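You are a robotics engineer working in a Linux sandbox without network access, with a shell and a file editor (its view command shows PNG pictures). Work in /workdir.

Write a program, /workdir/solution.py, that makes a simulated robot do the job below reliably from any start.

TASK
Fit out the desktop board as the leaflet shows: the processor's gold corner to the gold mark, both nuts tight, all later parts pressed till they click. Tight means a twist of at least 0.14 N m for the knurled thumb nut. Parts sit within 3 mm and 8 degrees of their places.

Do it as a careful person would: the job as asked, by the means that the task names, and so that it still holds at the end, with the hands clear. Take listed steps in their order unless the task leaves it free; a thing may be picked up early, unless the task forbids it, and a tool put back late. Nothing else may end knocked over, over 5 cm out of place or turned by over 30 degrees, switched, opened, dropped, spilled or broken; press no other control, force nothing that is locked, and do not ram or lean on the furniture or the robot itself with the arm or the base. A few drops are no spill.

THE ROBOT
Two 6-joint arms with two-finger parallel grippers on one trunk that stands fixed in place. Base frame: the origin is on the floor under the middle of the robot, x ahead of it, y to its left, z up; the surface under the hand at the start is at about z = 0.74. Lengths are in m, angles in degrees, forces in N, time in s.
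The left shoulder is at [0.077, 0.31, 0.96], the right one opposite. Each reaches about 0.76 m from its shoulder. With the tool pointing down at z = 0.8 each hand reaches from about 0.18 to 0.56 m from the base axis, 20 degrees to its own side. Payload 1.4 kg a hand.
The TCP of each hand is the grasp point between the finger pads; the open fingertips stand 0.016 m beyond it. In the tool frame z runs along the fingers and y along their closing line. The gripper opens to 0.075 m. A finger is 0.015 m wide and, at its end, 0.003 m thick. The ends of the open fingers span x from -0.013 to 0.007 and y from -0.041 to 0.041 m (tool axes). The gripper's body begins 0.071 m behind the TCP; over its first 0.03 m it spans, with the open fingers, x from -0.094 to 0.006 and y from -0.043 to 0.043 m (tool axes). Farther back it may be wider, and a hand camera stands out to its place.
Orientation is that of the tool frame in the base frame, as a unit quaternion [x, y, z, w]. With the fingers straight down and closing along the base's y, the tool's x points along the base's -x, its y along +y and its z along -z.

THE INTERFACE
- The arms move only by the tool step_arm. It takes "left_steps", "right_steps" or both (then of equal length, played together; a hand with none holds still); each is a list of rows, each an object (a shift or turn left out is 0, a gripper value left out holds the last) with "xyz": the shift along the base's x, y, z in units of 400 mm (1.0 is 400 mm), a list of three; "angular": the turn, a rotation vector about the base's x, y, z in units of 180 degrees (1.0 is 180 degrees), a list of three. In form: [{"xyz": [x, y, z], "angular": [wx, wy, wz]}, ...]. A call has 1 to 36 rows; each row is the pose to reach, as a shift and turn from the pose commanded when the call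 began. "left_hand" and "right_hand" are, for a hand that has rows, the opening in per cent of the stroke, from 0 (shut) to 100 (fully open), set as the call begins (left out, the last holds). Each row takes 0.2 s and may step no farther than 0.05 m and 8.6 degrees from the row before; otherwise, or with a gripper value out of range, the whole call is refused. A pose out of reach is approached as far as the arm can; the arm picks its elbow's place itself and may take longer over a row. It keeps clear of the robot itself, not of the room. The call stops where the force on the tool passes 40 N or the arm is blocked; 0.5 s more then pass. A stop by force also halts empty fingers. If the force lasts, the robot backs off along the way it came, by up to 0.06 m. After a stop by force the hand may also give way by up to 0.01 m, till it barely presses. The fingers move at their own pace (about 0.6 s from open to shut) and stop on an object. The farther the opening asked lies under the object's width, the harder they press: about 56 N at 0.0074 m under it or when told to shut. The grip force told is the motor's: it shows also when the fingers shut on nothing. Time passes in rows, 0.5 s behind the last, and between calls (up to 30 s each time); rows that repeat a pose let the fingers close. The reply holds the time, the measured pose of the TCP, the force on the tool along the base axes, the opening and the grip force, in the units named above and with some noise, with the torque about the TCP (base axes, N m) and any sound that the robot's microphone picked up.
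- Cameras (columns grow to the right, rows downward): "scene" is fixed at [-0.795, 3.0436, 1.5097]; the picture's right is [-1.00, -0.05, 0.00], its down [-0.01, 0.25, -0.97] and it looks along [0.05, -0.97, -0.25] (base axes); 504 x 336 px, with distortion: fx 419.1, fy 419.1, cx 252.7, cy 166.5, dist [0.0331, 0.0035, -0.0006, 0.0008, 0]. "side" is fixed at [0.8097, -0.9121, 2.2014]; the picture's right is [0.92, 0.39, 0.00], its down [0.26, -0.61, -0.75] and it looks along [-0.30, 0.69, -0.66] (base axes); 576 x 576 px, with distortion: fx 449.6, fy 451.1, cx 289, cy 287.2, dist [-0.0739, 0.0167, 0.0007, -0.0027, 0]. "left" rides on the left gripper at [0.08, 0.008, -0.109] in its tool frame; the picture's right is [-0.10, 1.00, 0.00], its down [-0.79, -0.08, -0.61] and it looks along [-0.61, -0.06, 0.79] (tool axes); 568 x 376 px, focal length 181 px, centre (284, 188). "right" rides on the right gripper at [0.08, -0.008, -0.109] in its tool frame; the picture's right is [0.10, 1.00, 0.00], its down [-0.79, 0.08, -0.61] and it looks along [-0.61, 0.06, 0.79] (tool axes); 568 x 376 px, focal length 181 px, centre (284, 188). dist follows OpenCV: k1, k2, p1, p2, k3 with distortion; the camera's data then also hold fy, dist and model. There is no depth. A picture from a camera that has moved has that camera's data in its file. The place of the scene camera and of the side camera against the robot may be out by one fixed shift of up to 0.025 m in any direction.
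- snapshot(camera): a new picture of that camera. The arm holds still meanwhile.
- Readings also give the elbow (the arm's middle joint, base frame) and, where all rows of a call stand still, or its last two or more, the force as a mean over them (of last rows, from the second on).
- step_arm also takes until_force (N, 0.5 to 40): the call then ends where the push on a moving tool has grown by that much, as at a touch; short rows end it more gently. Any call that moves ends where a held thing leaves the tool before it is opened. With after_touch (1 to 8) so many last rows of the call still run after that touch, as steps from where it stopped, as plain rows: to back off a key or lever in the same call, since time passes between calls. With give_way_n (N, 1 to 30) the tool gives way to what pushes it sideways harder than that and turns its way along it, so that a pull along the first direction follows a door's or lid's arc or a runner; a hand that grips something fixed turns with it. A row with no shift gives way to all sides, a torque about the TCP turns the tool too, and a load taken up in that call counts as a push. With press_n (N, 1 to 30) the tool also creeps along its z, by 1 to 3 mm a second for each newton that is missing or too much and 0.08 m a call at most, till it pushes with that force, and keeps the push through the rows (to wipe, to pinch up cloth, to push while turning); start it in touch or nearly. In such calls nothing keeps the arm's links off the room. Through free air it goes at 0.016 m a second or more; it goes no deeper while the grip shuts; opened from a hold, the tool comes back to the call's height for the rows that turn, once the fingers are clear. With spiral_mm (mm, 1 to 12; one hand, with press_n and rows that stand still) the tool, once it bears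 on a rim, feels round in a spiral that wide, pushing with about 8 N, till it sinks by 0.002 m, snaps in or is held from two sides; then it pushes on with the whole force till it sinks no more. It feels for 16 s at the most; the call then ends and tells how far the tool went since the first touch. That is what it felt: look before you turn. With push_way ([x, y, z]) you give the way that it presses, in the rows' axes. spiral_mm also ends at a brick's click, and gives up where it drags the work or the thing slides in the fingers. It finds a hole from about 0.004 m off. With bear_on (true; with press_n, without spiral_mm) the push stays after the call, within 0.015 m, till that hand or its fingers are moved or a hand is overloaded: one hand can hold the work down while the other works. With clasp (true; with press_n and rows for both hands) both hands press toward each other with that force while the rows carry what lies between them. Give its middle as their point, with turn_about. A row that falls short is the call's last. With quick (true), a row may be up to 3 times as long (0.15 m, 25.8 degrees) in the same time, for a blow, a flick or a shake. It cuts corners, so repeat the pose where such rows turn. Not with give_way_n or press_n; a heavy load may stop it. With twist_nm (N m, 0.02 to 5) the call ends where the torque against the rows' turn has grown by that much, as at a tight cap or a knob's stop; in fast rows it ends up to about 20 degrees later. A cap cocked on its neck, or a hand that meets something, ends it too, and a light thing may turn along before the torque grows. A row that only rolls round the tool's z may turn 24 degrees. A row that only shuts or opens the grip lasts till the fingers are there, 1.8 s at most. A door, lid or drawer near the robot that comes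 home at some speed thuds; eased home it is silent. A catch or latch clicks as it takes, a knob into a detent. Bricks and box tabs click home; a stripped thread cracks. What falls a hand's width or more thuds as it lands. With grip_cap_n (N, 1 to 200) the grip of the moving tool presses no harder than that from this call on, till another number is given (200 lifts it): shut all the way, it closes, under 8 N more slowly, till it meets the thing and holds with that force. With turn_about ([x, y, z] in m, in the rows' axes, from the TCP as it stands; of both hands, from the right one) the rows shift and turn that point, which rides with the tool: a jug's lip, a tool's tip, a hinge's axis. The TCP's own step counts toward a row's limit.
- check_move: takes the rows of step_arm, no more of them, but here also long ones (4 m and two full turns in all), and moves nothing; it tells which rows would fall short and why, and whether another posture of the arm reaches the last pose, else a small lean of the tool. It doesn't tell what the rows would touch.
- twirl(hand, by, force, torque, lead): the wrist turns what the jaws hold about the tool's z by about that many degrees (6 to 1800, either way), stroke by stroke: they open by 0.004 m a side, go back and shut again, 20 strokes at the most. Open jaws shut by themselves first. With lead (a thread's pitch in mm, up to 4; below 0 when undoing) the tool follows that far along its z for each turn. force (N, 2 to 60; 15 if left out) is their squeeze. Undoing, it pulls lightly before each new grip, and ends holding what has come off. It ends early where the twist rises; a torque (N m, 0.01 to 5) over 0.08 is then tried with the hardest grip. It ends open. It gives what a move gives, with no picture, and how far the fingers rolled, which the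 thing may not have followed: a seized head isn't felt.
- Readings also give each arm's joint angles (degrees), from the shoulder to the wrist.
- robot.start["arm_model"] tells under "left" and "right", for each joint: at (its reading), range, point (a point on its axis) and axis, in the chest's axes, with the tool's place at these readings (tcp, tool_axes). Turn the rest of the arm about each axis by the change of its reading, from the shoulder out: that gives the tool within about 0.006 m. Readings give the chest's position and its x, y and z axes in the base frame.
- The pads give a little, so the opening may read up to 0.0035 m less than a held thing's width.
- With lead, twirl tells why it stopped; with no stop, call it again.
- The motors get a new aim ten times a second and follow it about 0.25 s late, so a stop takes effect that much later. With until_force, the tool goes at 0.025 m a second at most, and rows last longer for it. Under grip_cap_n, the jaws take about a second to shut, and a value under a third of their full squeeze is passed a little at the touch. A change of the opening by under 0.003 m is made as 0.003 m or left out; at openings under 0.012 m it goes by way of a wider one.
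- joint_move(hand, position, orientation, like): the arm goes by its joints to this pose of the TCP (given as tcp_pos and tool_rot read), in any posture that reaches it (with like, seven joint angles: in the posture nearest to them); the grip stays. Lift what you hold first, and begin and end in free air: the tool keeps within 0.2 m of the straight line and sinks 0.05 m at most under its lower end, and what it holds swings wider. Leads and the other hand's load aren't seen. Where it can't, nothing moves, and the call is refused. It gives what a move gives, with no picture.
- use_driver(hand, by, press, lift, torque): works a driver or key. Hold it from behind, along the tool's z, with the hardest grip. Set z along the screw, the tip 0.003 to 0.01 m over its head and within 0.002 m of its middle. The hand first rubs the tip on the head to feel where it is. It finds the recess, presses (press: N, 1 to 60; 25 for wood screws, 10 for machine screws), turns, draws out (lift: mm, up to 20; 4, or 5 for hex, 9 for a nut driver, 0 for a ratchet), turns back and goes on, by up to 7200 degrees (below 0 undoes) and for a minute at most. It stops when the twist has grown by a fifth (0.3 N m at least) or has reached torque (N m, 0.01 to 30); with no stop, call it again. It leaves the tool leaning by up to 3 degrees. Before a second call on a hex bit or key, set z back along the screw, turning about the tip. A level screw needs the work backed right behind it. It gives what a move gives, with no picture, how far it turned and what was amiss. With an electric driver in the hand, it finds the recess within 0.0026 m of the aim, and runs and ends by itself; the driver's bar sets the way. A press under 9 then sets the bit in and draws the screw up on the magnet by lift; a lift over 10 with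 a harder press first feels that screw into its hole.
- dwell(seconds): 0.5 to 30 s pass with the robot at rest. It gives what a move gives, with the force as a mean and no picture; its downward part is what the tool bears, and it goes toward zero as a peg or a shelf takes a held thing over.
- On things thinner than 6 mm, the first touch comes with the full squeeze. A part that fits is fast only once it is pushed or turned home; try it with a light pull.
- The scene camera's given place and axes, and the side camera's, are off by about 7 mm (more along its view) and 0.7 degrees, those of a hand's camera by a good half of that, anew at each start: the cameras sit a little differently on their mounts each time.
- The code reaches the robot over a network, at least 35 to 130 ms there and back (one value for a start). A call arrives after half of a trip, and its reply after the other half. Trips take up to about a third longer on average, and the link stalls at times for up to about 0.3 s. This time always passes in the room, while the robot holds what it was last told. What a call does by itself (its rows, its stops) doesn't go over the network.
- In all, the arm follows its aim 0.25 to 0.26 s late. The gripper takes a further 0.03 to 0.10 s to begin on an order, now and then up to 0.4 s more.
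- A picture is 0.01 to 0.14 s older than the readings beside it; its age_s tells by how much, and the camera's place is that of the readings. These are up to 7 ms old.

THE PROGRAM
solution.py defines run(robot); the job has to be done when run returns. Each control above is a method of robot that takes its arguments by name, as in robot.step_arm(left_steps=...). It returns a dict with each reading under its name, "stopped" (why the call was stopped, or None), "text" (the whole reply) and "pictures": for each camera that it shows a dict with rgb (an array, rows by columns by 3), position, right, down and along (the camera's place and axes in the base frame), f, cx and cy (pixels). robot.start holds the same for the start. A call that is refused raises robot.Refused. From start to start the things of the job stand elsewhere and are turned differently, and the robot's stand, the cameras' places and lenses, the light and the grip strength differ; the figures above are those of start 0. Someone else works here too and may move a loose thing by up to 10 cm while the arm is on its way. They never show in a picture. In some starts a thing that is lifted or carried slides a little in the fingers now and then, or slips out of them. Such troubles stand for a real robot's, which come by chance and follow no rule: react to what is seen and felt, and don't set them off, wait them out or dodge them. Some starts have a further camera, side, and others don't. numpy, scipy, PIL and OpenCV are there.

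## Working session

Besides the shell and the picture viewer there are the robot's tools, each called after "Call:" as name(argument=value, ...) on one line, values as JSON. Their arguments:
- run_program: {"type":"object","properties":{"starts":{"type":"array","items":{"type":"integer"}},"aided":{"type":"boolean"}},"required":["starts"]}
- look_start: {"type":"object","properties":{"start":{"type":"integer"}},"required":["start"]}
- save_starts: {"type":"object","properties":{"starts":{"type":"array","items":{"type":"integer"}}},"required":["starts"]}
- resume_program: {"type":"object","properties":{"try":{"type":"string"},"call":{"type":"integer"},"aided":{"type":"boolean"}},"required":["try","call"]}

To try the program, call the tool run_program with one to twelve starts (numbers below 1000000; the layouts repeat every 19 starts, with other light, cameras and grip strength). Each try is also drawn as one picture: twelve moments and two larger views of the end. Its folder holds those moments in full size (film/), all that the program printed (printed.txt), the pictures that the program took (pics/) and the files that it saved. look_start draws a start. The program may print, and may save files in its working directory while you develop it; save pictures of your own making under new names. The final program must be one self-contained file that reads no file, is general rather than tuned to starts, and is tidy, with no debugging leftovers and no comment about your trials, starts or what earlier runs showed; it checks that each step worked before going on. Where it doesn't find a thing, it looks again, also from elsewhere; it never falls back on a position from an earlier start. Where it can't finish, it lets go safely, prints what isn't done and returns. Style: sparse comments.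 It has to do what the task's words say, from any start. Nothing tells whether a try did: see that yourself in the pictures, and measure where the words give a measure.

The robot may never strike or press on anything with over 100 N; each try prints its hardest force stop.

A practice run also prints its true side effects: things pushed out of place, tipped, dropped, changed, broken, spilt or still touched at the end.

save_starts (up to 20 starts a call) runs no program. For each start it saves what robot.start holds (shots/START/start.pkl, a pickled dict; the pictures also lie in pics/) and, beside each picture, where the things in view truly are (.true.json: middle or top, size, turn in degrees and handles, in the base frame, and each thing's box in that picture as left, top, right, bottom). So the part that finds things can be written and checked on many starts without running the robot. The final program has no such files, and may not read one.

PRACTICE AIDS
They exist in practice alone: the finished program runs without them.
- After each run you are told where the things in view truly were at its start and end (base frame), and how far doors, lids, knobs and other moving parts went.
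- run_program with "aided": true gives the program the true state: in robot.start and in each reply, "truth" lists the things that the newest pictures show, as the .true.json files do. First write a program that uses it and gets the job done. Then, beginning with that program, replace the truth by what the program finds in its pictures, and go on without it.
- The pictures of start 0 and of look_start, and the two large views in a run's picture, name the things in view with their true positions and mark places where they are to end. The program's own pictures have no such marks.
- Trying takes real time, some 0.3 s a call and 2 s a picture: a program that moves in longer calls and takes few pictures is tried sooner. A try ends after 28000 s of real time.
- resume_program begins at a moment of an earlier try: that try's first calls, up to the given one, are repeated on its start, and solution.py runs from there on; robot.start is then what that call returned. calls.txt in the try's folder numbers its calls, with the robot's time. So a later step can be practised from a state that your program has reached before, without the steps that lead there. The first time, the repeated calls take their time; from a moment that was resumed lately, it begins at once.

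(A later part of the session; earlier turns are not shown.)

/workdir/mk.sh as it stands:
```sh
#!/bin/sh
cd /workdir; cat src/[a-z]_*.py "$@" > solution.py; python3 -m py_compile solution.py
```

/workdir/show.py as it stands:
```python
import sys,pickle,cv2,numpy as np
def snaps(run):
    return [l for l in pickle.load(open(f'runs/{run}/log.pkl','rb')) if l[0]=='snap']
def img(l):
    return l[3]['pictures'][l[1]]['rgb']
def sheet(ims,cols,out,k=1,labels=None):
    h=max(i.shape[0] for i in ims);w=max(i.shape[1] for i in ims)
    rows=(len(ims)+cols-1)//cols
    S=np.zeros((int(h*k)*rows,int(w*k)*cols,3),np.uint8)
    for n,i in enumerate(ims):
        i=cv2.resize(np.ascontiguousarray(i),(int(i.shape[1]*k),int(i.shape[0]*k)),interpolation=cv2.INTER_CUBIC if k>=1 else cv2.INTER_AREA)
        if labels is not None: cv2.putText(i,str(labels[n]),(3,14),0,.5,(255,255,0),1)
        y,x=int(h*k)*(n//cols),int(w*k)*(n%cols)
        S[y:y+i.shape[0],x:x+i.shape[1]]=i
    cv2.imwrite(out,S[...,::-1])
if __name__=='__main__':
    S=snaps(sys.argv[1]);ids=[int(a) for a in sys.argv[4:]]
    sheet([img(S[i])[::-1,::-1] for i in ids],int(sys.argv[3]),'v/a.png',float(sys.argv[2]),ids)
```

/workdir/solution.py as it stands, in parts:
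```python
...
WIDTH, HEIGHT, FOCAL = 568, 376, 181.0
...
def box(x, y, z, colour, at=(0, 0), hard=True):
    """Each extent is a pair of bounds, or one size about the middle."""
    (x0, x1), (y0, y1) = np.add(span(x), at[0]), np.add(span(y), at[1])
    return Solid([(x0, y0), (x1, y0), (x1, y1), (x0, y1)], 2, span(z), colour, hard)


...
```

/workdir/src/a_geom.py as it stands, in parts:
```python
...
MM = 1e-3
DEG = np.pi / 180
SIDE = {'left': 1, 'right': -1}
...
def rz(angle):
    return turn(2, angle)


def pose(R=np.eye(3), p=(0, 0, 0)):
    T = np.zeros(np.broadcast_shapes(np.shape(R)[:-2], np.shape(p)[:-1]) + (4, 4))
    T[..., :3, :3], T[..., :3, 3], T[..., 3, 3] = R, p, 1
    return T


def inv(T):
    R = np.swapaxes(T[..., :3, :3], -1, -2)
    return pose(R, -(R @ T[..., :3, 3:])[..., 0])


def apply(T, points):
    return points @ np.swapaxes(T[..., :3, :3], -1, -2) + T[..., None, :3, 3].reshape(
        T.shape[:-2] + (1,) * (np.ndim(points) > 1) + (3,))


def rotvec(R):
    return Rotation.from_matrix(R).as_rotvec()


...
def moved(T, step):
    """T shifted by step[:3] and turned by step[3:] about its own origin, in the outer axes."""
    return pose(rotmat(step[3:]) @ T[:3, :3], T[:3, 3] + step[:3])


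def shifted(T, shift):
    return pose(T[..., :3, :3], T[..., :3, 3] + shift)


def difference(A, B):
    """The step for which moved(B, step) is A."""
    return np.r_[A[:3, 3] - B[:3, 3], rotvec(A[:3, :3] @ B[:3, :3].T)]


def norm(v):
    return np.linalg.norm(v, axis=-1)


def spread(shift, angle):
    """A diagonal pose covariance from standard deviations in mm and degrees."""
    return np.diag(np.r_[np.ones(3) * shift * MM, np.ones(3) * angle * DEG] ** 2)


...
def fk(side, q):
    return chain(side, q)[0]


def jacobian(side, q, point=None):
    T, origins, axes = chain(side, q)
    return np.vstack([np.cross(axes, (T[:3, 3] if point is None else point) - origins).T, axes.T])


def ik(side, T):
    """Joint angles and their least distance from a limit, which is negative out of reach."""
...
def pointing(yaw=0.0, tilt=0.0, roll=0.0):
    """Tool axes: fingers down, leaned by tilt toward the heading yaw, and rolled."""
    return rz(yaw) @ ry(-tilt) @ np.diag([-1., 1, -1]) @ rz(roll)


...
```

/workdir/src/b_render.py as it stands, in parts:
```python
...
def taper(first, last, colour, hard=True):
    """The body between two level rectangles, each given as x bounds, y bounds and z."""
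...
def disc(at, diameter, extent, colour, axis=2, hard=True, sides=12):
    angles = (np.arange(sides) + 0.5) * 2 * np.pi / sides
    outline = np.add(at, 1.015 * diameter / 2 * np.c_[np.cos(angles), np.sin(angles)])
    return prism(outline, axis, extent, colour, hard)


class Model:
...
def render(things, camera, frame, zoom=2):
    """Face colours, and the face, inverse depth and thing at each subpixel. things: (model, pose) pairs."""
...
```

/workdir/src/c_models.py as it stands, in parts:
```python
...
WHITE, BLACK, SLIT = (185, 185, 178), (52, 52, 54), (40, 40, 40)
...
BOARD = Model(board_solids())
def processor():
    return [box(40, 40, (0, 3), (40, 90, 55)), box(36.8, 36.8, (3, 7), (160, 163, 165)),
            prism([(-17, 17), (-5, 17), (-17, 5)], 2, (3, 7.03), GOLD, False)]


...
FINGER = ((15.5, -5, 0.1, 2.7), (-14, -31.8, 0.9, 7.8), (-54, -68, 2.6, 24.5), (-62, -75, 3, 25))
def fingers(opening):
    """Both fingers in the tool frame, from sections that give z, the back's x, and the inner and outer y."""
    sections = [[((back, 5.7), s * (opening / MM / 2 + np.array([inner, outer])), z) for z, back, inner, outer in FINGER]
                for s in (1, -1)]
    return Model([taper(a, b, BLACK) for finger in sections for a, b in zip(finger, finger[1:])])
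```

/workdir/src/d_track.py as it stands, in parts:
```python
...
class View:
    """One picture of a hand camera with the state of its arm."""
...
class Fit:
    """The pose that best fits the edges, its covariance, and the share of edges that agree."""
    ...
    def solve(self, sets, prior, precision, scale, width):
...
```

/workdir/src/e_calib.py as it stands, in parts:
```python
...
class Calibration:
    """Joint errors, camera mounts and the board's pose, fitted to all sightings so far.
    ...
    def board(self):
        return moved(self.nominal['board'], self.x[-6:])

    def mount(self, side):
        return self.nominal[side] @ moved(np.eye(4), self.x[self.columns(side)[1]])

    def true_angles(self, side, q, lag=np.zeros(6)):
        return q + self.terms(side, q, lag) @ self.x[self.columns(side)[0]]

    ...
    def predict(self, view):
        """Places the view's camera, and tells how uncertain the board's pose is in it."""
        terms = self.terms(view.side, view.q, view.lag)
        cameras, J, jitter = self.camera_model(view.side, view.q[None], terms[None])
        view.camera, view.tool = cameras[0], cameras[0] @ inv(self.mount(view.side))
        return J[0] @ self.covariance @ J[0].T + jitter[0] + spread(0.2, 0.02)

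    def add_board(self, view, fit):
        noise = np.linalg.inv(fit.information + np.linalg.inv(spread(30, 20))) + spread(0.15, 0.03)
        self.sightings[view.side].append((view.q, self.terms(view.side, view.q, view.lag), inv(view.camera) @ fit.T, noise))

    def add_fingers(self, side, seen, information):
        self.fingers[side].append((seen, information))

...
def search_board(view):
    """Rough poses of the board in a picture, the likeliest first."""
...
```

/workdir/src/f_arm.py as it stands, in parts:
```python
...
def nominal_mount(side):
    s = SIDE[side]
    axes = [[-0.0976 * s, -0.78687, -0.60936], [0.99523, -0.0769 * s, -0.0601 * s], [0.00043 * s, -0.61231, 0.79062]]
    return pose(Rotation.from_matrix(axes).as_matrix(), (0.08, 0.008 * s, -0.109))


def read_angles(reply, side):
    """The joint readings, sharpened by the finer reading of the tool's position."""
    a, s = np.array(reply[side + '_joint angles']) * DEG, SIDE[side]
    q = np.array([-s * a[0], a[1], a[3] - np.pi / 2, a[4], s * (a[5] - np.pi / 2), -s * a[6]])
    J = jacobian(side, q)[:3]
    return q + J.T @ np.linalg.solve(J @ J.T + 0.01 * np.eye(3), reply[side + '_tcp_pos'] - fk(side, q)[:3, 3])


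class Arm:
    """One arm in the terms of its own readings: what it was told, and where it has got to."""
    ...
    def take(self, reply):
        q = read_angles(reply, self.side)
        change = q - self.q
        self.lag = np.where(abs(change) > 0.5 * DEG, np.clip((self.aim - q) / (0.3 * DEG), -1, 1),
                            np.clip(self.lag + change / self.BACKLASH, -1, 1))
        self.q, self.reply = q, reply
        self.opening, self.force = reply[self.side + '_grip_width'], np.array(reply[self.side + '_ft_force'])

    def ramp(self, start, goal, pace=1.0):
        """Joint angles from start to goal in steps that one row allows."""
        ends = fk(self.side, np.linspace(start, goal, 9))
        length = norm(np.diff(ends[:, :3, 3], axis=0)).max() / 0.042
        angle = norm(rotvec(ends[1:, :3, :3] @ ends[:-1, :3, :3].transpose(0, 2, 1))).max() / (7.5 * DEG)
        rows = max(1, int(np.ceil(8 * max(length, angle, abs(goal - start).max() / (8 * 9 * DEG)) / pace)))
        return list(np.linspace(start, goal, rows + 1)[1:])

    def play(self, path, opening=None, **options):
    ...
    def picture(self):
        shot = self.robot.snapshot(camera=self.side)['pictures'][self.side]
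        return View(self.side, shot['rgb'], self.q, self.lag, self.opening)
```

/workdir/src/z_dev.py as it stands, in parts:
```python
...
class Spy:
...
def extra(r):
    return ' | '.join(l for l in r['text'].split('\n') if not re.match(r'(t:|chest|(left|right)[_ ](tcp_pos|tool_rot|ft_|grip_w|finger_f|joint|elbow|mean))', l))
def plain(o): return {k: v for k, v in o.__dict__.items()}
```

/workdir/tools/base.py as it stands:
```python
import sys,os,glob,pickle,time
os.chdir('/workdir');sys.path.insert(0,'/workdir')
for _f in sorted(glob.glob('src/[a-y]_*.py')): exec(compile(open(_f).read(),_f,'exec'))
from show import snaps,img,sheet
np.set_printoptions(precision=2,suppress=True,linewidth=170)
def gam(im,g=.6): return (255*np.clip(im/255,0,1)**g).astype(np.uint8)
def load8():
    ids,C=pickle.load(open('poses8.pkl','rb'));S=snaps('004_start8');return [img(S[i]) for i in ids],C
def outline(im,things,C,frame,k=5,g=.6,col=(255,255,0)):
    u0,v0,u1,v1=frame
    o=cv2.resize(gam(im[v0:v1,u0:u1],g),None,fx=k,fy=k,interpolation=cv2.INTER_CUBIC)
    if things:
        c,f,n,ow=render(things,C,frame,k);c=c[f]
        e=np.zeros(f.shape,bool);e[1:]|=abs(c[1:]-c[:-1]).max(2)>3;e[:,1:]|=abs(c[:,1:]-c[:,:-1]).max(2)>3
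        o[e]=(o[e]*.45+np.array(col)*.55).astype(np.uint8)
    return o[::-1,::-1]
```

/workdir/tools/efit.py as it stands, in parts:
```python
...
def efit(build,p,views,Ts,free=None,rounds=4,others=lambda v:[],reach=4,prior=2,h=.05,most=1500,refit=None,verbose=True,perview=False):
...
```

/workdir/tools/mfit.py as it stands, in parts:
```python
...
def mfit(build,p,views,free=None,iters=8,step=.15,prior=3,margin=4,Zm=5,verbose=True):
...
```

```bash
cd /workdir && cat > t24.py <<'E'
exec(open('tools/base.py').read())
V,M,LOG,c=pickle.load(open('runs/007_start8/log.pkl','rb'))
rows=[l for l in open('runs/007_start8/printed.txt') if ' err ' in l]
L=[r for n,name,kw,r in LOG if name=='step_arm' and 'right_mean force' in r][-40:]
print(L[-1]['text'])
for l in rows:
    e=np.array(re.search(r'err \[(.*?)\]',l)[1].split(),float);F=np.array(eval(re.search(r'F (\[.*?\])',l)[1]))
    r=[r for r in L if np.allclose(r['right_mean force'],F)][0];q=read_angles(r,'right');T=fk('right',q)
    J=jacobian('right',q,apply(T,np.array([.003,0,.016])))
    print((q/DEG).round(1),e,'tau',J[:3].T@F,'inst',r['right_ft_force'])
print(J[:3])
A=np.array([np.r_[(q1-q)/DEG,(q1-q0)/DEG] for s,q0,q1,q,f in M[1:29]]);e=A[:,:6];s=np.sign(A[:,6:]);ok=abs(A[:,6:])>3
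res=e.copy()
for j in range(6):
    for d in(1,-1):
        k=(s[:,j]==d)&ok[:,j];print(j,d,e[k,j].mean().round(2),e[k,j].std().round(2),k.sum(),end=' | ');res[k,j]-=e[k,j].mean()
    res[~ok[:,j],j]=0;print()
print(np.corrcoef(res.T))
E
python3 t24.py
```

```text
t: 209.1
left_tcp_pos: [0.2999, 0.419, 0.9787]
left_tool_rot: [-0.174, 0.985, 0.0, -0.004]
left_ft_force: [0.8, 1.0, 0.9]
left_mean force: [0.71, 0.26, 0.02]
left_ft_torque: [0.01, 0.04, -0.02]
left_grip_width: 0.075
left_finger_force: 0.2
left_joint angles: [-25.4, 9.0, 0.0, 95.2, 76.2, 90.2, -5.4]
left_elbow: [0.1151, 0.3259, 1.2211]
right_tcp_pos: [0.576, 0.0208, 0.7724]
right_tool_rot: [-0.245, 0.896, 0.105, 0.354]
right_ft_force: [-20.4, -11.9, 20.3]
right_mean force: [-20.7, -11.97, 20.73]
right_ft_torque: [-0.13, 0.08, -0.08]
right_grip_width: 0.0
right_finger_force: 37.7
right_joint angles: [31.8, 60.3, 0.0, 70.2, 6.2, 90.0, 1.2]
right_elbow: [0.272, -0.1688, 1.0909]
right joints allow a turn about the tool's z of: [120.0, -120.0]
chest position: [-0.0005, -0.0002, 0.96]
chest axes: [[1.0, 0.0, 0.0007], [0.0, 1.0, 0.0002], [-0.0007, -0.0002, 1.0]]
[ 32.4  67.7 -47.5  67.5   0.2   3. ] [ 0.34  0.6  -0.05 -0.35  0.77 -0.69] tau [-0.22 -1.27 -1.57 -1.24 -0.08 -0.01] inst [3.1, 1.6, 1.5]
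[ 32.3  67.7 -47.5  66.8   0.2   3. ] [ 0.36  0.98  0.5  -0.62  0.78 -0.69] tau [-0.25 -0.98 -0.79 -0.38 -0.09 -0.02] inst [1.1, 0.2, 2.0]
[ 32.4  67.8 -47.3  65.8   0.2   2.9] [ 0.3   1.32  0.85 -0.67  0.76 -0.59] tau [-0.22 -1.37 -1.   -0.38 -0.07 -0.02] inst [1.5, 0.7, 2.3]
[ 32.4  68.1 -46.7  64.8   0.2   2.9] [ 0.32  1.47  0.72 -0.6   0.76 -0.59] tau [-0.15 -1.54 -0.9  -0.13 -0.04 -0.01] inst [0.4, 0.7, 3.1]
[ 32.4  68.3 -45.8  63.7   0.2   2.9] [ 0.29  1.74  0.28 -0.32  0.75 -0.59] tau [-0.24 -1.36 -0.8  -0.12 -0.08 -0.02] inst [1.4, 0.4, 2.2]
[ 32.4  68.6 -45.6  63.1   0.2   2.9] [ 0.28  1.95  0.38 -0.62  0.75 -0.59] tau [-0.34 -2.46 -1.35 -0.09 -0.11 -0.03] inst [1.8, -0.2, 5.1]
[ 32.4  68.7 -45.6  63.1   0.2   2.8] [ 0.28  2.45  0.64 -1.41  0.75 -0.49] tau [-0.38 -1.5   0.5   1.71 -0.13 -0.05] inst [-5.4, -4.3, 6.7]
[ 32.4  68.7 -45.6  63.    0.2   2.8] [ 0.27  2.97  0.87 -2.16  0.75 -0.49] tau [-0.36 -2.31  0.07  1.7  -0.12 -0.05] inst [-4.5, -4.6, 7.2]
[ 32.4  68.8 -45.6  63.    0.2   2.8] [ 0.26  3.52  1.06 -2.91  0.74 -0.5 ] tau [-0.21 -3.23 -0.32  1.81 -0.06 -0.03] inst [-5.0, -3.6, 9.1]
[ 32.4  68.8 -45.6  63.    0.2   2.8] [ 0.26  4.16  1.16 -3.66  0.74 -0.5 ] tau [-0.24 -3.76 -0.43  2.03 -0.07 -0.04] inst [-5.4, -4.3, 12.0]
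[ 32.4  68.9 -45.7  63.    0.2   2.7] [ 0.26  4.74  1.3  -4.39  0.74 -0.4 ] tau [-0.13 -5.25 -1.79  1.24 -0.02 -0.02] inst [-3.3, -2.2, 12.8]
[ 32.5  68.9 -45.6  62.9   0.2   2.7] [ 0.24  5.44  1.18 -4.97  0.74 -0.4 ] tau [-0.32 -4.71 -0.18  3.02 -0.09 -0.05] inst [-8.3, -6.8, 15.5]
[ 32.5  69.  -45.7  62.9   0.2   2.7] [ 0.23  6.09  1.2  -5.66  0.73 -0.4 ] tau [-0.41 -6.09 -1.53  2.17 -0.11 -0.05] inst [-4.3, -3.1, 16.9]
[ 32.5  69.3 -46.1  63.2   0.2   2.7] [ 0.24  6.56  1.51 -6.55  0.73 -0.4 ] tau [-0.15 -6.07 -0.6   3.42 -0.02 -0.04] inst [-9.9, -6.4, 18.1]
[ 32.5  69.5 -46.5  63.4   0.2   2.7] [ 0.24  7.11  1.68 -7.37  0.74 -0.4 ] tau [-0.26 -7.11 -1.18  3.37 -0.05 -0.05] inst [-9.1, -6.2, 19.9]
[ 32.4  69.6 -46.7  63.5   0.2   2.7] [ 0.25  7.82  1.63 -8.04  0.74 -0.4 ] tau [-0.25 -9.47 -3.65  1.69 -0.03 -0.03] inst [-2.5, -2.3, 22.1]
[ 32.4  69.7 -46.7  63.5   0.2   2.7] [ 0.25  8.62  1.31 -8.52  0.74 -0.4 ] tau [-0.25 -9.32 -2.68  2.89 -0.03 -0.04] inst [-8.3, -6.2, 23.6]
[ 31.8  56.5 -20.5  10.5   0.    1.2] [-0.29  1.53  0.65 -0.85  0.16 -0.35] tau [ 0.47 -2.19 -1.65 -0.76  0.14  0.04] inst [0.5, 0.6, 2.1]
[ 31.8  57.1 -20.4   9.6   0.    1.2] [-0.29  1.54  0.73 -0.77  0.16 -0.35] tau [ 0.33 -1.97 -1.51 -0.7   0.1   0.03] inst [0.9, 0.5, 3.1]
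[ 31.8  57.8 -20.2   8.8   0.    1.2] [-0.28  1.54  0.65 -0.8   0.16 -0.35] tau [ 0.34 -2.15 -1.54 -0.68  0.1   0.03] inst [0.7, 1.1, 3.3]
[ 31.8  58.5 -19.8   7.8  -0.    1.2] [-0.25  1.59  0.38 -0.58  0.17 -0.35] tau [ 0.49 -1.96 -1.42 -0.64  0.15  0.04] inst [1.2, 0.2, 3.1]
[ 31.8  59.1 -19.7   6.9  -0.    1.2] [-0.25  1.7   0.28 -0.52  0.17 -0.35] tau [ 0.58 -2.12 -1.63 -0.77  0.17  0.05] inst [0.2, 1.1, 3.1]
[ 31.8  59.8 -19.6   6.4  -0.    1.2] [-0.24  1.75  0.27 -0.74  0.18 -0.35] tau [ 0.53 -1.96 -0.97 -0.27  0.16  0.04] inst [-2.8, -1.0, 4.2]
[ 31.8  59.9 -19.6   6.3  -0.    1.2] [-0.24  2.46  0.24 -1.42  0.18 -0.35] tau [ 0.44 -2.97 -0.92  0.04  0.14  0.03] inst [-5.9, -0.9, 6.4]
[ 31.8  59.9 -19.6   6.3  -0.    1.2] [-0.23  3.17  0.2  -2.12  0.18 -0.35] tau [ 0.58 -3.64 -0.77  0.34  0.18  0.04] inst [-6.8, -3.6, 9.1]
[ 31.8  60.  -19.6   6.2  -0.    1.2] [-0.24  3.92  0.09 -2.76  0.18 -0.35] tau [ 0.56 -4.66 -1.26  0.21  0.18  0.04] inst [-7.0, -4.9, 10.5]
[ 31.8  60.  -19.6   6.1   0.    1.2] [-0.26  4.72 -0.06 -3.37  0.17 -0.35] tau [ 0.46 -5.53 -1.22  0.47  0.15  0.04] inst [-10.0, -5.4, 13.4]
[ 31.8  60.1 -19.6   6.1   0.    1.2] [-0.27  5.49 -0.19 -4.02  0.17 -0.35] tau [ 0.64 -5.94 -0.73  0.99  0.21  0.05] inst [-12.7, -7.1, 15.5]
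[ 31.8  60.2 -19.6   6.   -0.    1.2] [-0.24  6.24 -0.4  -4.58  0.18 -0.35] tau [ 0.69 -6.7   0.09  1.85  0.22  0.05] inst [-18.0, -9.9, 17.3]
[ 31.8  60.3 -19.8   6.2  -0.    1.2] [-0.24  6.99 -0.44 -5.4   0.18 -0.35] tau [ 0.47 -7.55  0.33  2.29  0.16  0.03] inst [-20.4, -11.9, 20.3]
[[-0.33 -0.17 -0.28 -0.19 -0.1  -0.02]
 [ 0.52 -0.11 -0.17 -0.12  0.15  0.04]
 [ 0.   -0.6  -0.37 -0.14  0.    0.  ]]
0 1 0.21 0.18 10 | 0 -1 -0.28 0.22 11 | 
1 1 1.4 0.29 15 | 1 -1 -1.31 0.32 11 | 
2 1 0.88 0.45 12 | 2 -1 -1.48 0.4 13 | 
3 1 0.99 0.36 12 | 3 -1 -0.95 0.59 14 | 
4 1 1.12 0.32 12 | 4 -1 -0.9 0.25 15 | 
5 1 0.97 0.35 11 | 5 -1 -0.91 0.25 16 | 
[[ 1.    0.02 -0.19 -0.01 -0.04  0.44]
 [ 0.02  1.   -0.73  0.55  0.29 -0.13]
 [-0.19 -0.73  1.   -0.73 -0.17  0.01]
 [-0.01  0.55 -0.73  1.    0.07 -0.25]
 [-0.04  0.29 -0.17  0.07  1.   -0.12]
 [ 0.44 -0.13  0.01 -0.25 -0.12  1.  ]]
```

```bash
cd /workdir && cat >> src/c_models.py <<'E'


def palm(opening):
    """The gripper's body and the fingers' sliders."""
    return Model([box((-94, 6), 88, (-101, -71), BLACK), box((-80, 6), opening / MM + 52, (-76, -60), BLACK),
                  box((-70, 14), 76, (-90, -76), BLACK), disc((-44, 0), 76, (-166, -100), BLACK)])
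E
cat > t22.py <<'E'
exec(open('tools/base.py').read())
V,M,LOG,c=pickle.load(open('runs/007_start8/log.pkl','rb'))
cal=Calibration({s:nominal_mount(s) for s in SIDE});cal.__dict__.update(c);mt=cal.mount('right')
o=[outline(V[i]['pixels'],[(palm(V[i]['opening']),np.eye(4))],mt,(120,200,450,376),2,.45) for i in (3,14,28,20)]
sheet(o,2,'v/a.png')
D=[]
for d in V[:28]:
    v=View('right',d['pixels'],None,None,d['opening']);v.camera=mt;v.blocked[232:]=1
    f=Fit(fingers(v.opening),np.eye(4),spread(5,.6),[v],rounds=(1,1));D.append(np.r_[difference(f.T,np.eye(4))*[1e3,1e3,1e3,57,57,57],f.share,f.count])
print(np.mean(D,0),np.std(D,0),np.sqrt(np.diag(f.covariance))*[1e3,1e3,1e3,57,57,57])
D=[]
for n in range(19):
    st=pickle.load(open(f'shots/{n}/start.pkl','rb'))
    for side in SIDE:
        v=View(side,st['pictures'][side]['rgb'],None,None,st[side+'_grip_width']);v.camera=nominal_mount(side);v.blocked[232:]=1
        f=Fit(fingers(v.opening),np.eye(4),spread(8,.6),[v],rounds=(3,2,1,1));D.append(np.r_[difference(inv(f.T)@v.camera,v.camera)*[1e3,1e3,1e3,57,57,57],f.share,f.count])
D=np.array(D);print(D[:12]);print(D.mean(0),D.std(0),D[:,6].min())
E
python3 t22.py
```

```text
[ -0.28   0.07  -0.42  -0.07  -0.83  -0.22   0.83 312.18] [ 0.73  0.09  0.8   0.19  0.22  0.37  0.06 41.53] [0.9  0.18 1.34 0.2  0.34 0.47]
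[[  4.88  -3.37  -8.54  -0.15   0.91  -0.31   0.87 361.03]
 [ -1.14  -0.12   0.18   0.05   0.6    0.11   0.87 377.8 ]
 [  0.34   0.01  -4.5   -0.36   0.84  -0.18   0.73 315.58]
 [ -7.33  -2.02   0.19   0.4    0.78   0.09   0.71 307.19]
 [  4.41   0.06  -6.87  -0.34   1.     0.2    0.76 331.36]
 [  5.44  -0.36  -4.21   0.15   0.96   0.63   0.84 321.68]
 [ -7.21  -1.     2.97  -0.06   0.47  -0.61   0.69 302.17]
 [  2.41   0.51  -7.06   0.27   0.78   0.23   0.72 311.67]
 [ -3.74  -0.36  -6.86  -0.05   1.25   0.17   0.75 328.22]
 [ -1.34  -1.83  -5.25  -0.02   0.62   0.18   0.8  346.33]
 [  5.68   0.12  -8.74  -0.22   0.82  -0.07   0.76 329.41]
 [ -5.07   3.56  -0.61   0.22   1.13   0.43   0.69 301.65]]
[ -1.5   -0.22  -2.36  -0.02   1.03   0.09   0.79 341.15] [ 3.95  2.42  5.01  0.28  0.26  0.32  0.07 26.04] 0.6937885861548753
```

View /workdir/v/a.png

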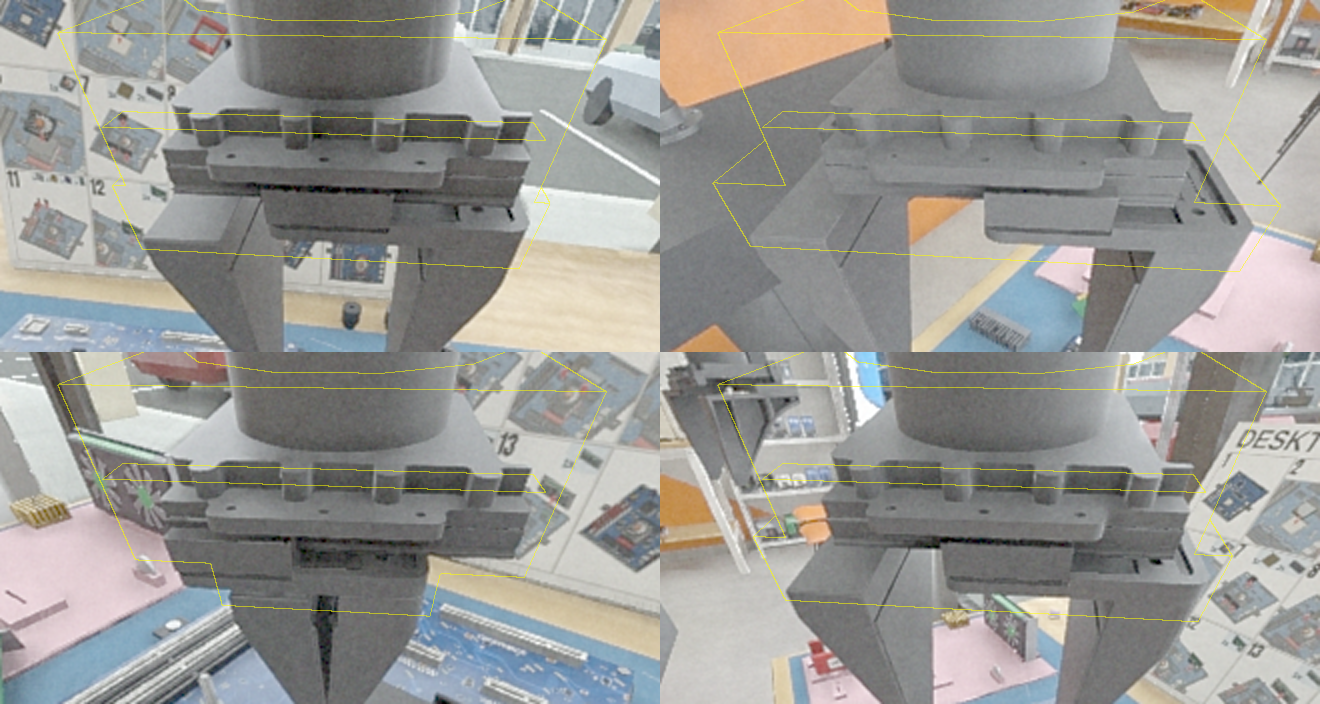

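```bash
cd /workdir && cat > t20.py <<'E'
exec(open('tools/mfit.py').read());exec(open('tools/efit.py').read())
V,M,LOG,c=pickle.load(open('runs/007_start8/log.pkl','rb'))
cal=Calibration({s:nominal_mount(s) for s in SIDE});cal.__dict__.update(c);mt=cal.mount('right')
views=[]
for d in V[:27]:
    v=View('right',d['pixels'],None,None,d['opening']);v.camera=mt;v.blocked[232:]=1;views.append(v)
def build(p,v):
    out=[];h=v.opening/MM/2
    for s in(1,-1):
        sec=lambda n,z:((p['b'+n],p['f']),p['y']+s*(h+np.array([p['i'+n],p['o'+n]])),z)
        a,b,c,d=sec('0',p['z0']),sec('1',p['z1']),sec('2',-54),((-75,5.7),s*(h+np.array([3,25])),-62)
        out+=[taper(a,b,BLACK),taper(b,c,BLACK),taper(c,d,BLACK)]
    return out
p=dict(y=0,f=5.7,z0=15.5,z1=-14,b0=-5,b1=-31.8,b2=-68,i0=.1,i1=.9,i2=2.6,o0=2.7,o1=7.8,o2=24.5)
p,_=efit(build,p,views,[np.eye(4)]*len(views),rounds=4,perview=True,prior=1,most=400,reach=2.5)
D=[]
for v in views:
    f=Fit(Model(build(p,v)),np.eye(4),spread(5,.6),[v],rounds=(1,1));D.append(np.r_[difference(f.T,np.eye(4))*[1e3,1e3,1e3,57,57,57],f.share,f.count])
print(np.mean(D,0),np.std(D,0))
E
time python3 t20.py
```

```text
y=0.16 f=5.46 z0=14.45(±0.2) z1=-12.19(±0.2) b0=-7.15(±0.3) b1=-30.48(±0.3) b2=-67.65(±1.0) i0=0.05 i1=0.86 i2=3.47 o0=2.70 o1=7.47 o2=24.74 | share 0.87
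[ -0.1   -0.04   0.05   0.02  -0.12  -0.13   0.88 326.64] [ 0.22  0.06  0.47  0.13  0.15  0.21  0.05 33.28]
real	0m9.046s
user	0m9.060s
sys	0m0.385s
```

```bash
cd /workdir && sed -i 's/^FINGER = .*/FINGER = ((14.6, -7, 0.05, 2.7), (-12.2, -30.5, 0.85, 7.5), (-54, -67.6, 3.5, 24.7), (-62, -75, 3.8, 25))/; s/((back, 5.7), s/((back, 5.5), s/' src/c_models.py
cat > xlib.py <<'E'
E_POS=np.array([.3,1.4,.8,.95,1.0,.85])*DEG;E_NEG=-np.array([.35,1.6,1.0,.9,.85,.8])*DEG
def mmdeg(d): return np.r_[d[:3]*1e3,d[3:]/DEG]
class Lab:
    def __init__(s,robot):
        s.robot=robot;s.arms={k:Arm(robot,k) for k in SIDE};s.cal=Calibration({k:nominal_mount(k) for k in SIDE});s.V=[];s.held={k:None for k in SIDE};s.seated=[]
    def tool(s,a): return fk(a.side,s.cal.true_angles(a.side,a.q,a.lag))
    def Q(s,a,T):
        q,room=ik(a.side,T);assert room.min()>0,('reach',room);return s.cal.read_angles(a.side,q)
    def say(s,a):
        t=extra(a.reply)
        t=' | '.join(x for x in t.split(' | ') if 'allow a turn' not in x)
        if t: print('   !!',s.robot.n,t)
    def go(s,a,T,pace=1,**kw):
        q=s.Q(a,T);d=q-a.q;q=q+np.where(d>.3*DEG,E_POS,np.where(d<-.3*DEG,E_NEG,0));a.play(a.ramp(a.aim,q,pace)+[q],**kw);s.say(a)
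    def line(s,a,T,step=.006,**kw):
        T0=s.tool(a);d=difference(T,T0);n=max(2,int(max(norm(d[:3])/step,norm(d[3:])/(3*DEG))))
        qs=[a.q]+[s.Q(a,moved(T0,d*(k+1)/n))+(a.q-s.Q(a,T0))*(1-(k+1)/n) for k in range(n)];path=[];e=a.aim-a.q
        for p,q in zip(qs,qs[1:]):
            w=np.clip(abs(q-p)/(.05*DEG),0,1);e=e+w*(np.where(q>p,E_POS,E_NEG)-e)*.8;path.append(q+e)
        a.play(path+path[-1:],**kw);s.say(a)
    def look(s,a,add=True,tag='',board=True):
        cal=s.cal;v=a.picture();v.n=s.robot.n;cov=cal.predict(v);sd=np.sqrt(np.diag(cov));mt=cal.mount(a.side)
        mask=lambda th:cv2.dilate((render(th,cal.mount(a.side),(0,0,WIDTH,HEIGHT),1)[3]>=0).astype(np.uint8),np.ones((5,5)))
        if not s.held[a.side] and v.opening>.02 and len(cal.fingers[a.side])<6:
            v.blocked[232:]=1;cam=v.camera;v.camera=mt;f=Fit(fingers(v.opening),np.eye(4),spread(8,.8),[v],rounds=(1,1) if cal.fingers[a.side] else (3,2,1,1))
            if f.share>.6: cal.add_fingers(a.side,inv(mt)@f.T,np.linalg.inv(np.linalg.inv(f.information+np.linalg.inv(spread(30,5)))+spread(.2,.2)));cal.solve();cov=cal.predict(v)
            else: v.camera=cam
        v.blocked=mask([(palm(v.opening),np.eye(4))]);v.hand=[(fingers(v.opening),v.tool)]
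        v.board=cal.board;v.fit=None
        if board:
            oth=v.hand+([(s.held[a.side][0],v.tool@s.held[a.side][1])] if s.held[a.side] else [])+[(m,cal.board@T) for m,T in s.seated]
            if not cal.sightings[v.side]:
                cand=search_board(v)[:2]+[cal.board];f=max([Fit(BOARD,cal.board,cov,[v],oth,rounds=(3,2,2,1,1),start=T) for T in cand],key=lambda f:f.share)
            else: f=Fit(BOARD,cal.board,cov*(4 if add else 30),[v],oth,rounds=(2,1,1) if sd[:3].max()>.002 or not add else (1,1))
            print(s.robot.n,tag,'d',mmdeg(difference(f.T,cal.board)),'share %.2f n %d'%(f.share,f.count))
            if f.share>.5:
                v.fit=f;rel=inv(f.T)@v.camera
                if add: cal.add_board(v,f);cal.solve(3)
                v.camera=cal.board@rel;v.tool=v.camera@inv(cal.mount(a.side));v.hand=[(v.hand[0][0],v.tool)];v.board=cal.board
        s.V.append(dict(plain(v),blocked=None,hand=None,fit=None,tag=tag,held=s.held[a.side] and s.held[a.side][1]));return v
    def inhand(s,a,v,sd=(1.5,2),rounds=(1,1)):
        m,G=s.held[a.side];f=Fit(m,v.tool@G,spread(*sd),[v],v.hand+[(BOARD,v.board)]+[(k,v.board@T) for k,T in s.seated],rounds=rounds)
        G2=inv(v.tool)@f.T;print('    inhand change',mmdeg(difference(G2,G)),'share %.2f n %d'%(f.share,f.count),'sd',mmdeg(np.sqrt(np.diag(f.covariance))));s.held[a.side]=(m,G2);return f.T
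    def survey(s,a):
        k=-SIDE[a.side]
        s.go(a,pose(pointing(15*k*DEG,30*DEG),(.44,-.12*k-.02*(k<0),.95)));s.look(a)
        for y,t,r,p in((45,10,-50,(.46,-.10,.90)),(10,45,20,(.58,-.12,.89)),(30,15,80,(.45,-.13,.91)),(70,35,0,(.47,-.02,.88)),(20,-5,-20,(.42,-.12,.87))):
            s.go(a,pose(pointing(y*k*DEG,t*DEG,r*k*DEG),(p[0],p[1]*k-.04*(k<0),p[2])));s.look(a)
    def grip(s,a,o,**kw): a.play([a.aim]*4,opening=o,**kw);s.say(a);print('    grip',a.opening,a.reply[a.side+'_finger_force'])
def save(L): pickle.dump(L,open('state.pkl','wb'));pickle.dump((L.V,LOG),open('log.pkl','wb'))
E
cat > x2.py <<'E'
def run(robot):
    robot=Spy(robot);L=Lab(robot);R=L.arms['right'];A=L.arms['left'];cal=L.cal
    try:
        L.go(A,pose(pointing(20*DEG),(.3,.42,.98)));L.survey(R)
        cpu=Model(processor());P=pose(rz(6*DEG),(.324,-.253,.753));G=pose(pointing(90*DEG),(0,0,.0152))
        for h,r in((.07,(4,3,2,1,1)),(.022,(2,1,1))):
            L.go(R,shifted(P@G,h*Z),opening=.056);v=L.look(R,False,board=h>.05)
            f=Fit(cpu,P,np.diag(np.r_[.01,.01,.002,.005,.005,.1]**2),[v],v.hand,rounds=r);P=f.T;print('cpu',P[:3,3],rotvec(P[:3,:3])/DEG,f.share,f.count)
        L.line(R,P@G,.003);v=L.look(R,False,board=False);f=Fit(cpu,P,spread(2,1),[v],v.hand,rounds=(1,1));print('at grasp',mmdeg(difference(f.T,P)),mmdeg(difference(v.tool,f.T@G)),f.share)
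        L.grip(R,0);L.held['right']=(cpu,inv(G));v=L.look(R,False,board=False);L.inhand(R,v,rounds=(2,1,1))
        L.line(R,shifted(L.tool(R),.06*Z),.015);v=L.look(R,False,board=False);L.inhand(R,v)
        seat=lambda d:cal.board@pose(p=(-.048+d[0]*MM,-.015+d[1]*MM,.003+d[2]*MM))
        aim=lambda d:seat(d)@inv(L.held['right'][1])
        def where(tag,add=True):
            v=L.look(R,add,tag);T=L.inhand(R,v);d=difference(inv(v.board)@T,pose(p=(-.048,-.015,.003)));print('  >>',tag,mmdeg(d),'F',R.force,'open',R.opening);return d
        L.go(R,aim((0,0,70)));where('high')
        for k,off in enumerate([(0,0),(0,0),(1.2,0),(0,-1.2),(-2,0),(0,2),(1.5,1.5),(3,0),(-2,-2),(2,-3),(-1,1)]):
            print('=== trial',off);L.line(R,aim((*off,25)),.01);L.line(R,aim((*off,6)),.003);d=where('hover')
            c=np.array(off)*MM-d[:2];c=c/MM+off
            L.line(R,aim((*off,25)),.01);L.line(R,aim((*c,6)),.003);d=where('hover2')
            if k<7:
                L.line(R,aim((*c,-6)),.002);d=where('down',False);L.line(R,aim((*c,-25)),.004);d=where('press',False)
            else:
                L.line(R,aim((*c,0)),.002);d=where('down',False);a0=R.aim
                t=R.reply['t'];R.play([R.aim]*3,press_n=8,spiral_mm=[6,6,10,4][k-7],push_way=[0,0,-1]);L.say(R);print('time',R.reply['t']-t);d=where('spiral',False)
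                R.aim=R.q;R.play(R.ramp(R.aim,L.Q(R,aim((0,0,60))),.5));print('lifted',mmdeg(difference(fk('right',R.q),fk('right',R.aim))))
                T=fk('right',R.aim);R.take(robot.joint_move(hand='right',position=list(T[:3,3]),orientation=list(Rotation.from_matrix(T[:3,:3]).as_quat())));L.say(R);print('resync',mmdeg(difference(fk('right',R.q),T)))
    finally: save(L)
E
./mk.sh xlib.py x2.py
```

```text
(no output)
```

Call:
run_program(starts=[8])

```text
start 8: the program crashed; ended at 73 s after 56 calls; force stops 0; side effects: desktop processor is still touched; picture: runs/008_start8/film.png
truly, at the start (base frame, m): desktop processor middle [0.324, -0.253, 0.756], turned -84.0 degrees; socket frame middle [0.344, -0.379, 0.757], turned -84.0 degrees; finned cooler middle [0.536, -0.275, 0.757], turned -92.0 degrees; knurled thumb nut middle [0.686, -0.194, 0.752], turned 50.0 degrees; knurled thumb nut middle [0.69, -0.238, 0.752], turned -10.0 degrees; cooler fan middle [0.623, -0.277, 0.747], turned 28.0 degrees; red memory stick middle [0.388, 0.341, 0.763], turned -90.0 degrees; red memory stick middle [0.388, 0.295, 0.763], turned -90.0 degrees; stick drive middle [0.405, -0.261, 0.755], turned -84.0 degrees; drive heat sink middle [0.42, -0.37, 0.758], turned -84.0 degrees; long heat sink middle [0.566, -0.425, 0.747], turned 40.0 degrees; long heat sink middle [0.326, 0.063, 0.747], turned -1.0 degrees; square heat sink middle [0.556, 0.361, 0.752], turned 0.0 degrees; twin fan video card middle [0.601, 0.261, 0.781], turned -90.0 degrees; fast network card middle [0.401, 0.151, 0.748], turned 60.0 degrees; wireless module middle [0.421, 0.391, 0.744], turned -159.0 degrees
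truly, at the end (base frame, m): desktop processor middle [0.463, -0.039, 0.766], turned -89.0 degrees; socket frame middle [0.344, -0.379, 0.757], turned -84.0 degrees; finned cooler middle [0.536, -0.275, 0.757], turned -92.0 degrees; knurled thumb nut middle [0.686, -0.194, 0.752], turned 50.0 degrees; knurled thumb nut middle [0.69, -0.238, 0.752], turned -10.0 degrees; cooler fan middle [0.623, -0.277, 0.747], turned 28.0 degrees; red memory stick middle [0.388, 0.341, 0.763], turned -90.0 degrees; red memory stick middle [0.388, 0.295, 0.763], turned -90.0 degrees; stick drive middle [0.405, -0.261, 0.755], turned -84.0 degrees; drive heat sink middle [0.42, -0.37, 0.758], turned -84.0 degrees; long heat sink middle [0.566, -0.425, 0.747], turned 40.0 degrees; long heat sink middle [0.326, 0.063, 0.747], turned -1.0 degrees; square heat sink middle [0.556, 0.361, 0.752], turned 0.0 degrees; twin fan video card middle [0.601, 0.261, 0.781], turned -90.0 degrees; fast network card middle [0.401, 0.151, 0.748], turned 60.0 degrees; wireless module middle [0.421, 0.391, 0.744], turned -159.0 degrees
2, 0)
48 hover d [ 0.02  0.02  0.06 -0.14 -0.03 -0.03] share 0.71 n 308
    inhand change [ 0.15  0.04 -0.4  -1.    1.29 -0.9 ] share 0.84 n 214 sd [0.2  0.4  0.53 0.55 0.9  0.49]
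  >> hover [-0.15  0.67  6.14 -1.22  1.04  0.84] F [-2.  -1.2  3.3] open 0.0389
51 hover2 d [ 0.24  0.07 -0.13  0.02 -0.04  0.1 ] share 0.75 n 327
    inhand change [-0.33  0.1   0.43  0.22  0.47  0.73] share 0.83 n 215 sd [0.19 0.42 0.55 0.55 0.86 0.48]
  >> hover2 [-0.96  1.56  5.47 -0.69 -0.21 -0.41] F [-4.5 -1.2  4.2] open 0.0389
53 down d [-0.07  0.61 -1.15  0.07  0.05  0.17] share 0.75 n 326
    inhand change [-0.18  0.05  0.25 -0.12 -0.18 -0.11] share 0.82 n 209 sd [0.19 0.43 0.55 0.56 0.84 0.47]
  >> down [-1.04  1.53  5.35 -0.44  0.02  0.2 ] F [-1.6  2.6  8.4] open 0.0389
55 press d [-0.01  1.1  -2.34  0.16  0.08  0.24] share 0.77 n 333
    inhand change [-0.17  0.02  0.19 -0.05 -0.11 -0.1 ] share 0.83 n 205 sd [0.19 0.43 0.55 0.56 0.85 0.48]
  >> press [-1.05  1.69  5.13 -0.32  0.06  0.31] F [-3.3  0.7 12.8] open 0.0389
=== trial (0, -1.2)
Traceback (most recent call last):
  File "solution.py", line 875, in run
    print('=== trial',off);L.line(R,aim((*off,25)),.01);L.line(R,aim((*off,6)),.003);d=where('hover')
                           ~~~~~~^^^^^^^^^^^^^^^^^^^^^^
  File "solution.py", line 827, in line
    a.play(path+path[-1:],**kw);s.say(a)
    ~~~~~~^^^^^^^^^^^^^^^^^^^^^
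  File "solution.py", line 782, in play
    reply = self.robot.step_arm(**call, **options)
  File "solution.py", line 800, in call
    r = getattr(s._r, name)(**kw)
Refused: row 1 steps farther than a row can; nothing moved

During handling of the above exception, another exception occurred:

Traceback (most recent call last):
  File "solution.py", line 885, in run
    finally: save(L)
             ~~~~^^^
  File "solution.py", line 857, in save
    def save(L): pickle.dump(L,open('state.pkl','wb'));pickle.dump((L.V,LOG),open('log.pkl','wb'))
                 ~~~~~~~~~~~^^^^^^^^^^^^^^^^^^^^^^^^^^
_pickle.PicklingError: Can't pickle <class '<run_path>.Lab'>: import of module '<run_path>' failed
```

```bash
cd /workdir && head -70 runs/008_start8/printed.txt; ls runs/008_start8/pics | head -50
```

```text
3  d [-36.43  29.9    7.09   1.41  -0.46  -0.33] share 0.93 n 403
5  d [-0.63  6.01 -1.28  0.67 -0.37  0.45] share 0.89 n 387
7  d [1.52 2.34 0.94 0.13 0.05 0.4 ] share 0.84 n 365
9  d [ 0.96  0.61  0.51 -0.18 -0.41  0.19] share 0.92 n 400
11  d [ 0.94  2.25  0.48  0.34 -0.23  0.03] share 0.86 n 373
13  d [-2.18 -1.47 -0.5  -0.48  0.52  0.16] share 0.92 n 399
15  d [-1.19 -1.28 -2.13 -0.29 -0.04 -0.04] share 0.87 n 378
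cpu [ 0.31 -0.26  0.75] [0.05 0.01 5.68] 0.9635888002696508 191.04195344476557
cpu [ 0.31 -0.26  0.75] [0.07 0.07 5.57] 0.9620187540770165 230.0479629314605
at grasp [ 0.98  1.09  0.25 -1.42  0.89  0.44] [-3.42 -1.12 -2.81  1.69 -0.47 -0.7 ] 0.8776724612005276
    grip 0.0389 51.0
    inhand change [-0.29  0.08 -2.88 -0.74  0.75 -0.39] share 0.85 n 228 sd [0.17 0.34 0.46 0.56 0.92 0.49]
    inhand change [-0.24 -0.24  0.31  0.2   0.7   0.62] share 0.89 n 232 sd [0.18 0.37 0.51 0.55 0.91 0.49]
25 high d [ 0.91  0.99  0.07 -0.06 -0.02  0.11] share 0.83 n 359
    inhand change [ 0.27 -0.3  -0.8   1.22  0.74  0.56] share 0.90 n 225 sd [0.16 0.41 0.52 0.54 0.84 0.47]
  >> high [-3.73 -2.5  67.69 -0.46 -0.54 -0.85] F [-11.1  -8.   -1.5] open 0.0389
=== trial (0, 0)
28 hover d [ 0.98  0.85  1.04 -0.03 -0.28  0.27] share 0.74 n 319
    inhand change [ 1.05 -0.26 -0.46  1.18 -3.23  1.47] share 0.70 n 159 sd [0.19 0.48 0.6  0.72 0.94 0.56]
  >> hover [-1.34 -0.2   4.43  3.45 -0.88 -1.11] F [-3.9 -1.2  3.1] open 0.0389
31 hover2 d [ 0.58  0.59  0.24 -0.02 -0.14 -0.08] share 0.73 n 317
    inhand change [-0.11  0.13 -0.63 -0.08  1.17 -1.82] share 0.80 n 186 sd [0.17 0.36 0.51 0.63 0.89 0.46]
  >> hover2 [-0.19 -4.41  6.75 -1.38  0.2   1.58] F [-3.2 -2.3  3.9] open 0.0389
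33 down d [-0.41  1.6  -0.96  0.18  0.03 -0.1 ] share 0.71 n 310
    inhand change [ 0.17 -0.15 -0.56  0.74 -0.68  0.1 ] share 0.81 n 179 sd [0.18 0.37 0.53 0.66 0.93 0.51]
  >> down [ 0.07 -4.96  7.45 -0.75 -0.73  0.44] F [-2.5 -1.8  7.8] open 0.0389
35 press d [-0.04  1.87 -1.73  0.28 -0.   -0.15] share 0.72 n 311
    inhand change [ 0.08 -0.21 -0.4   1.81 -0.68  0.31] share 0.82 n 180 sd [0.19 0.38 0.55 0.66 0.92 0.49]
  >> press [ 0.49 -4.75  7.54 -0.48 -2.02 -0.35] F [-10.6  -7.   11.9] open 0.0389
=== trial (0, 0)
38 hover d [ 0.59  0.48  0.31 -0.02 -0.06 -0.16] share 0.72 n 312
    inhand change [ 0.25 -0.03  0.   -1.07  3.93  0.82] share 0.85 n 216 sd [0.19 0.41 0.56 0.55 0.9  0.48]
  >> hover [ 6.59  5.72 11.78 -2.64 -0.59 -0.72] F [-2.3 -2.1  2.6] open 0.0389
41 hover2 d [ 0.44 -0.04  1.05 -0.02 -0.13  0.13] share 0.76 n 328
    inhand change [-0.57  0.21  0.98 -0.33 -1.77  0.3 ] share 0.78 n 167 sd [0.2  0.43 0.54 0.66 0.92 0.54]
  >> hover2 [-8.65 -1.83  6.02  1.93  0.42  0.09] F [8.8 7.1 0.9] open 0.0389
43 down d [-0.2   0.05 -0.41 -0.01 -0.03  0.  ] share 0.72 n 311
    inhand change [-0.19  0.05  0.2   0.57 -0.42 -0.46] share 0.81 n 182 sd [0.18 0.42 0.54 0.66 0.92 0.48]
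  >> down [-5.37 -1.69  5.42  1.25 -1.13 -0.26] F [-11.7  -7.3   4.7] open 0.0389
45 press d [ 0.23  0.26 -1.55 -0.07 -0.06  0.19] share 0.73 n 316
    inhand change [-0.08 -0.03  0.13  0.75 -0.22 -0.08] share 0.77 n 169 sd [0.19 0.43 0.56 0.69 0.92 0.5 ]
  >> press [-5.11 -1.52  5.29  1.16 -1.63 -0.22] F [-10.7  -6.2  11.2] open 0.0389
=== trial (1.2, 0)
48 hover d [ 0.02  0.02  0.06 -0.14 -0.03 -0.03] share 0.71 n 308
    inhand change [ 0.15  0.04 -0.4  -1.    1.29 -0.9 ] share 0.84 n 214 sd [0.2  0.4  0.53 0.55 0.9  0.49]
  >> hover [-0.15  0.67  6.14 -1.22  1.04  0.84] F [-2.  -1.2  3.3] open 0.0389
51 hover2 d [ 0.24  0.07 -0.13  0.02 -0.04  0.1 ] share 0.75 n 327
    inhand change [-0.33  0.1   0.43  0.22  0.47  0.73] share 0.83 n 215 sd [0.19 0.42 0.55 0.55 0.86 0.48]
  >> hover2 [-0.96  1.56  5.47 -0.69 -0.21 -0.41] F [-4.5 -1.2  4.2] open 0.0389
53 down d [-0.07  0.61 -1.15  0.07  0.05  0.17] share 0.75 n 326
    inhand change [-0.18  0.05  0.25 -0.12 -0.18 -0.11] share 0.82 n 209 sd [0.19 0.43 0.55 0.56 0.84 0.47]
  >> down [-1.04  1.53  5.35 -0.44  0.02  0.2 ] F [-1.6  2.6  8.4] open 0.0389
55 press d [-0.01  1.1  -2.34  0.16  0.08  0.24] share 0.77 n 333
    inhand change [-0.17  0.02  0.19 -0.05 -0.11 -0.1 ] share 0.83 n 205 sd [0.19 0.43 0.55 0.56 0.85 0.48]
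  >> press [-1.05  1.69  5.13 -0.32  0.06  0.31] F [-3.3  0.7 12.8] open 0.0389
=== trial (0, -1.2)
Traceback (most recent call last):
  File "solution.py", line 875, in run
    print('=== trial',off);L.line(R,aim((*off,25)),.01);L.line(R,aim((*off,6)),.003);d=where('hover')
                           ~~~~~~^^^^^^^^^^^^^^^^^^^^^^
  File "solution.py", line 827, in line
    a.play(path+path[-1:],**kw);s.say(a)
    ~~~~~~^^^^^^^^^^^^^^^^^^^^^
  File "solution.py", line 782, in play
    reply = self.robot.step_arm(**call, **options)
  File "solution.py", line 800, in call
    r = getattr(s._r, name)(**kw)
000_left.json
000_left.png
000_right.json
000_right.png
000_scene.json
000_scene.png
000_side.json
000_side.png
003_right.json
003_right.png
006_right.json
006_right.png
008_right.json
008_right.png
011_right.json
011_right.png
013_right.json
013_right.png
016_right.json
016_right.png
018_right.json
018_right.png
020_right.json
020_right.png
023_right.json
023_right.png
025_right.json
025_right.png
027_right.json
027_right.png
030_right.json
030_right.png
033_right.json
033_right.png
037_right.json
037_right.png
039_right.json
039_right.png
042_right.json
042_right.png
045_right.json
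045_right.png
049_right.json
049_right.png
051_right.json
051_right.png
054_right.json
054_right.png
057_right.json
057_right.png
```

```bash
cd /workdir && cat > pv.py <<'E'
# pv.py RUN n1 n2 ... : centre crops of the pictures
import sys,glob,cv2,numpy as np
run=glob.glob('runs/%s*'%sys.argv[1])[0];fs=sorted(f for f in glob.glob(run+'/pics/*.png') if '/000_' not in f)
ids=[a for a in sys.argv[2:] if '=' not in a];o=dict(a.split('=') for a in sys.argv[2:] if '=' in a)
w,h,k,c,cy=int(o.get('w',160)),int(o.get('h',120)),float(o.get('k',4)),int(o.get('c',3)),int(o.get('cy',165));out=[]
for i in ids:
    f=fs[int(i)];im=cv2.imread(f)[max(0,cy-h//2):cy+h//2,max(0,284-w//2):284+w//2][::-1,::-1]
    im=cv2.resize((255*(im/255)**.7).astype(np.uint8),None,fx=k,fy=k,interpolation=cv2.INTER_CUBIC);cv2.putText(im,i+':'+f.split('/')[-1][:-4],(4,18),0,.6,(0,255,255),2);out.append(im)
while len(out)%c: out.append(out[0]*0)
cv2.imwrite('v/a.png',np.vstack([np.hstack(out[i:i+c]) for i in range(0,len(out),c)]))
E
python3 pv.py 008 8 9 10 15 19 23
```

```text
(no output)
```

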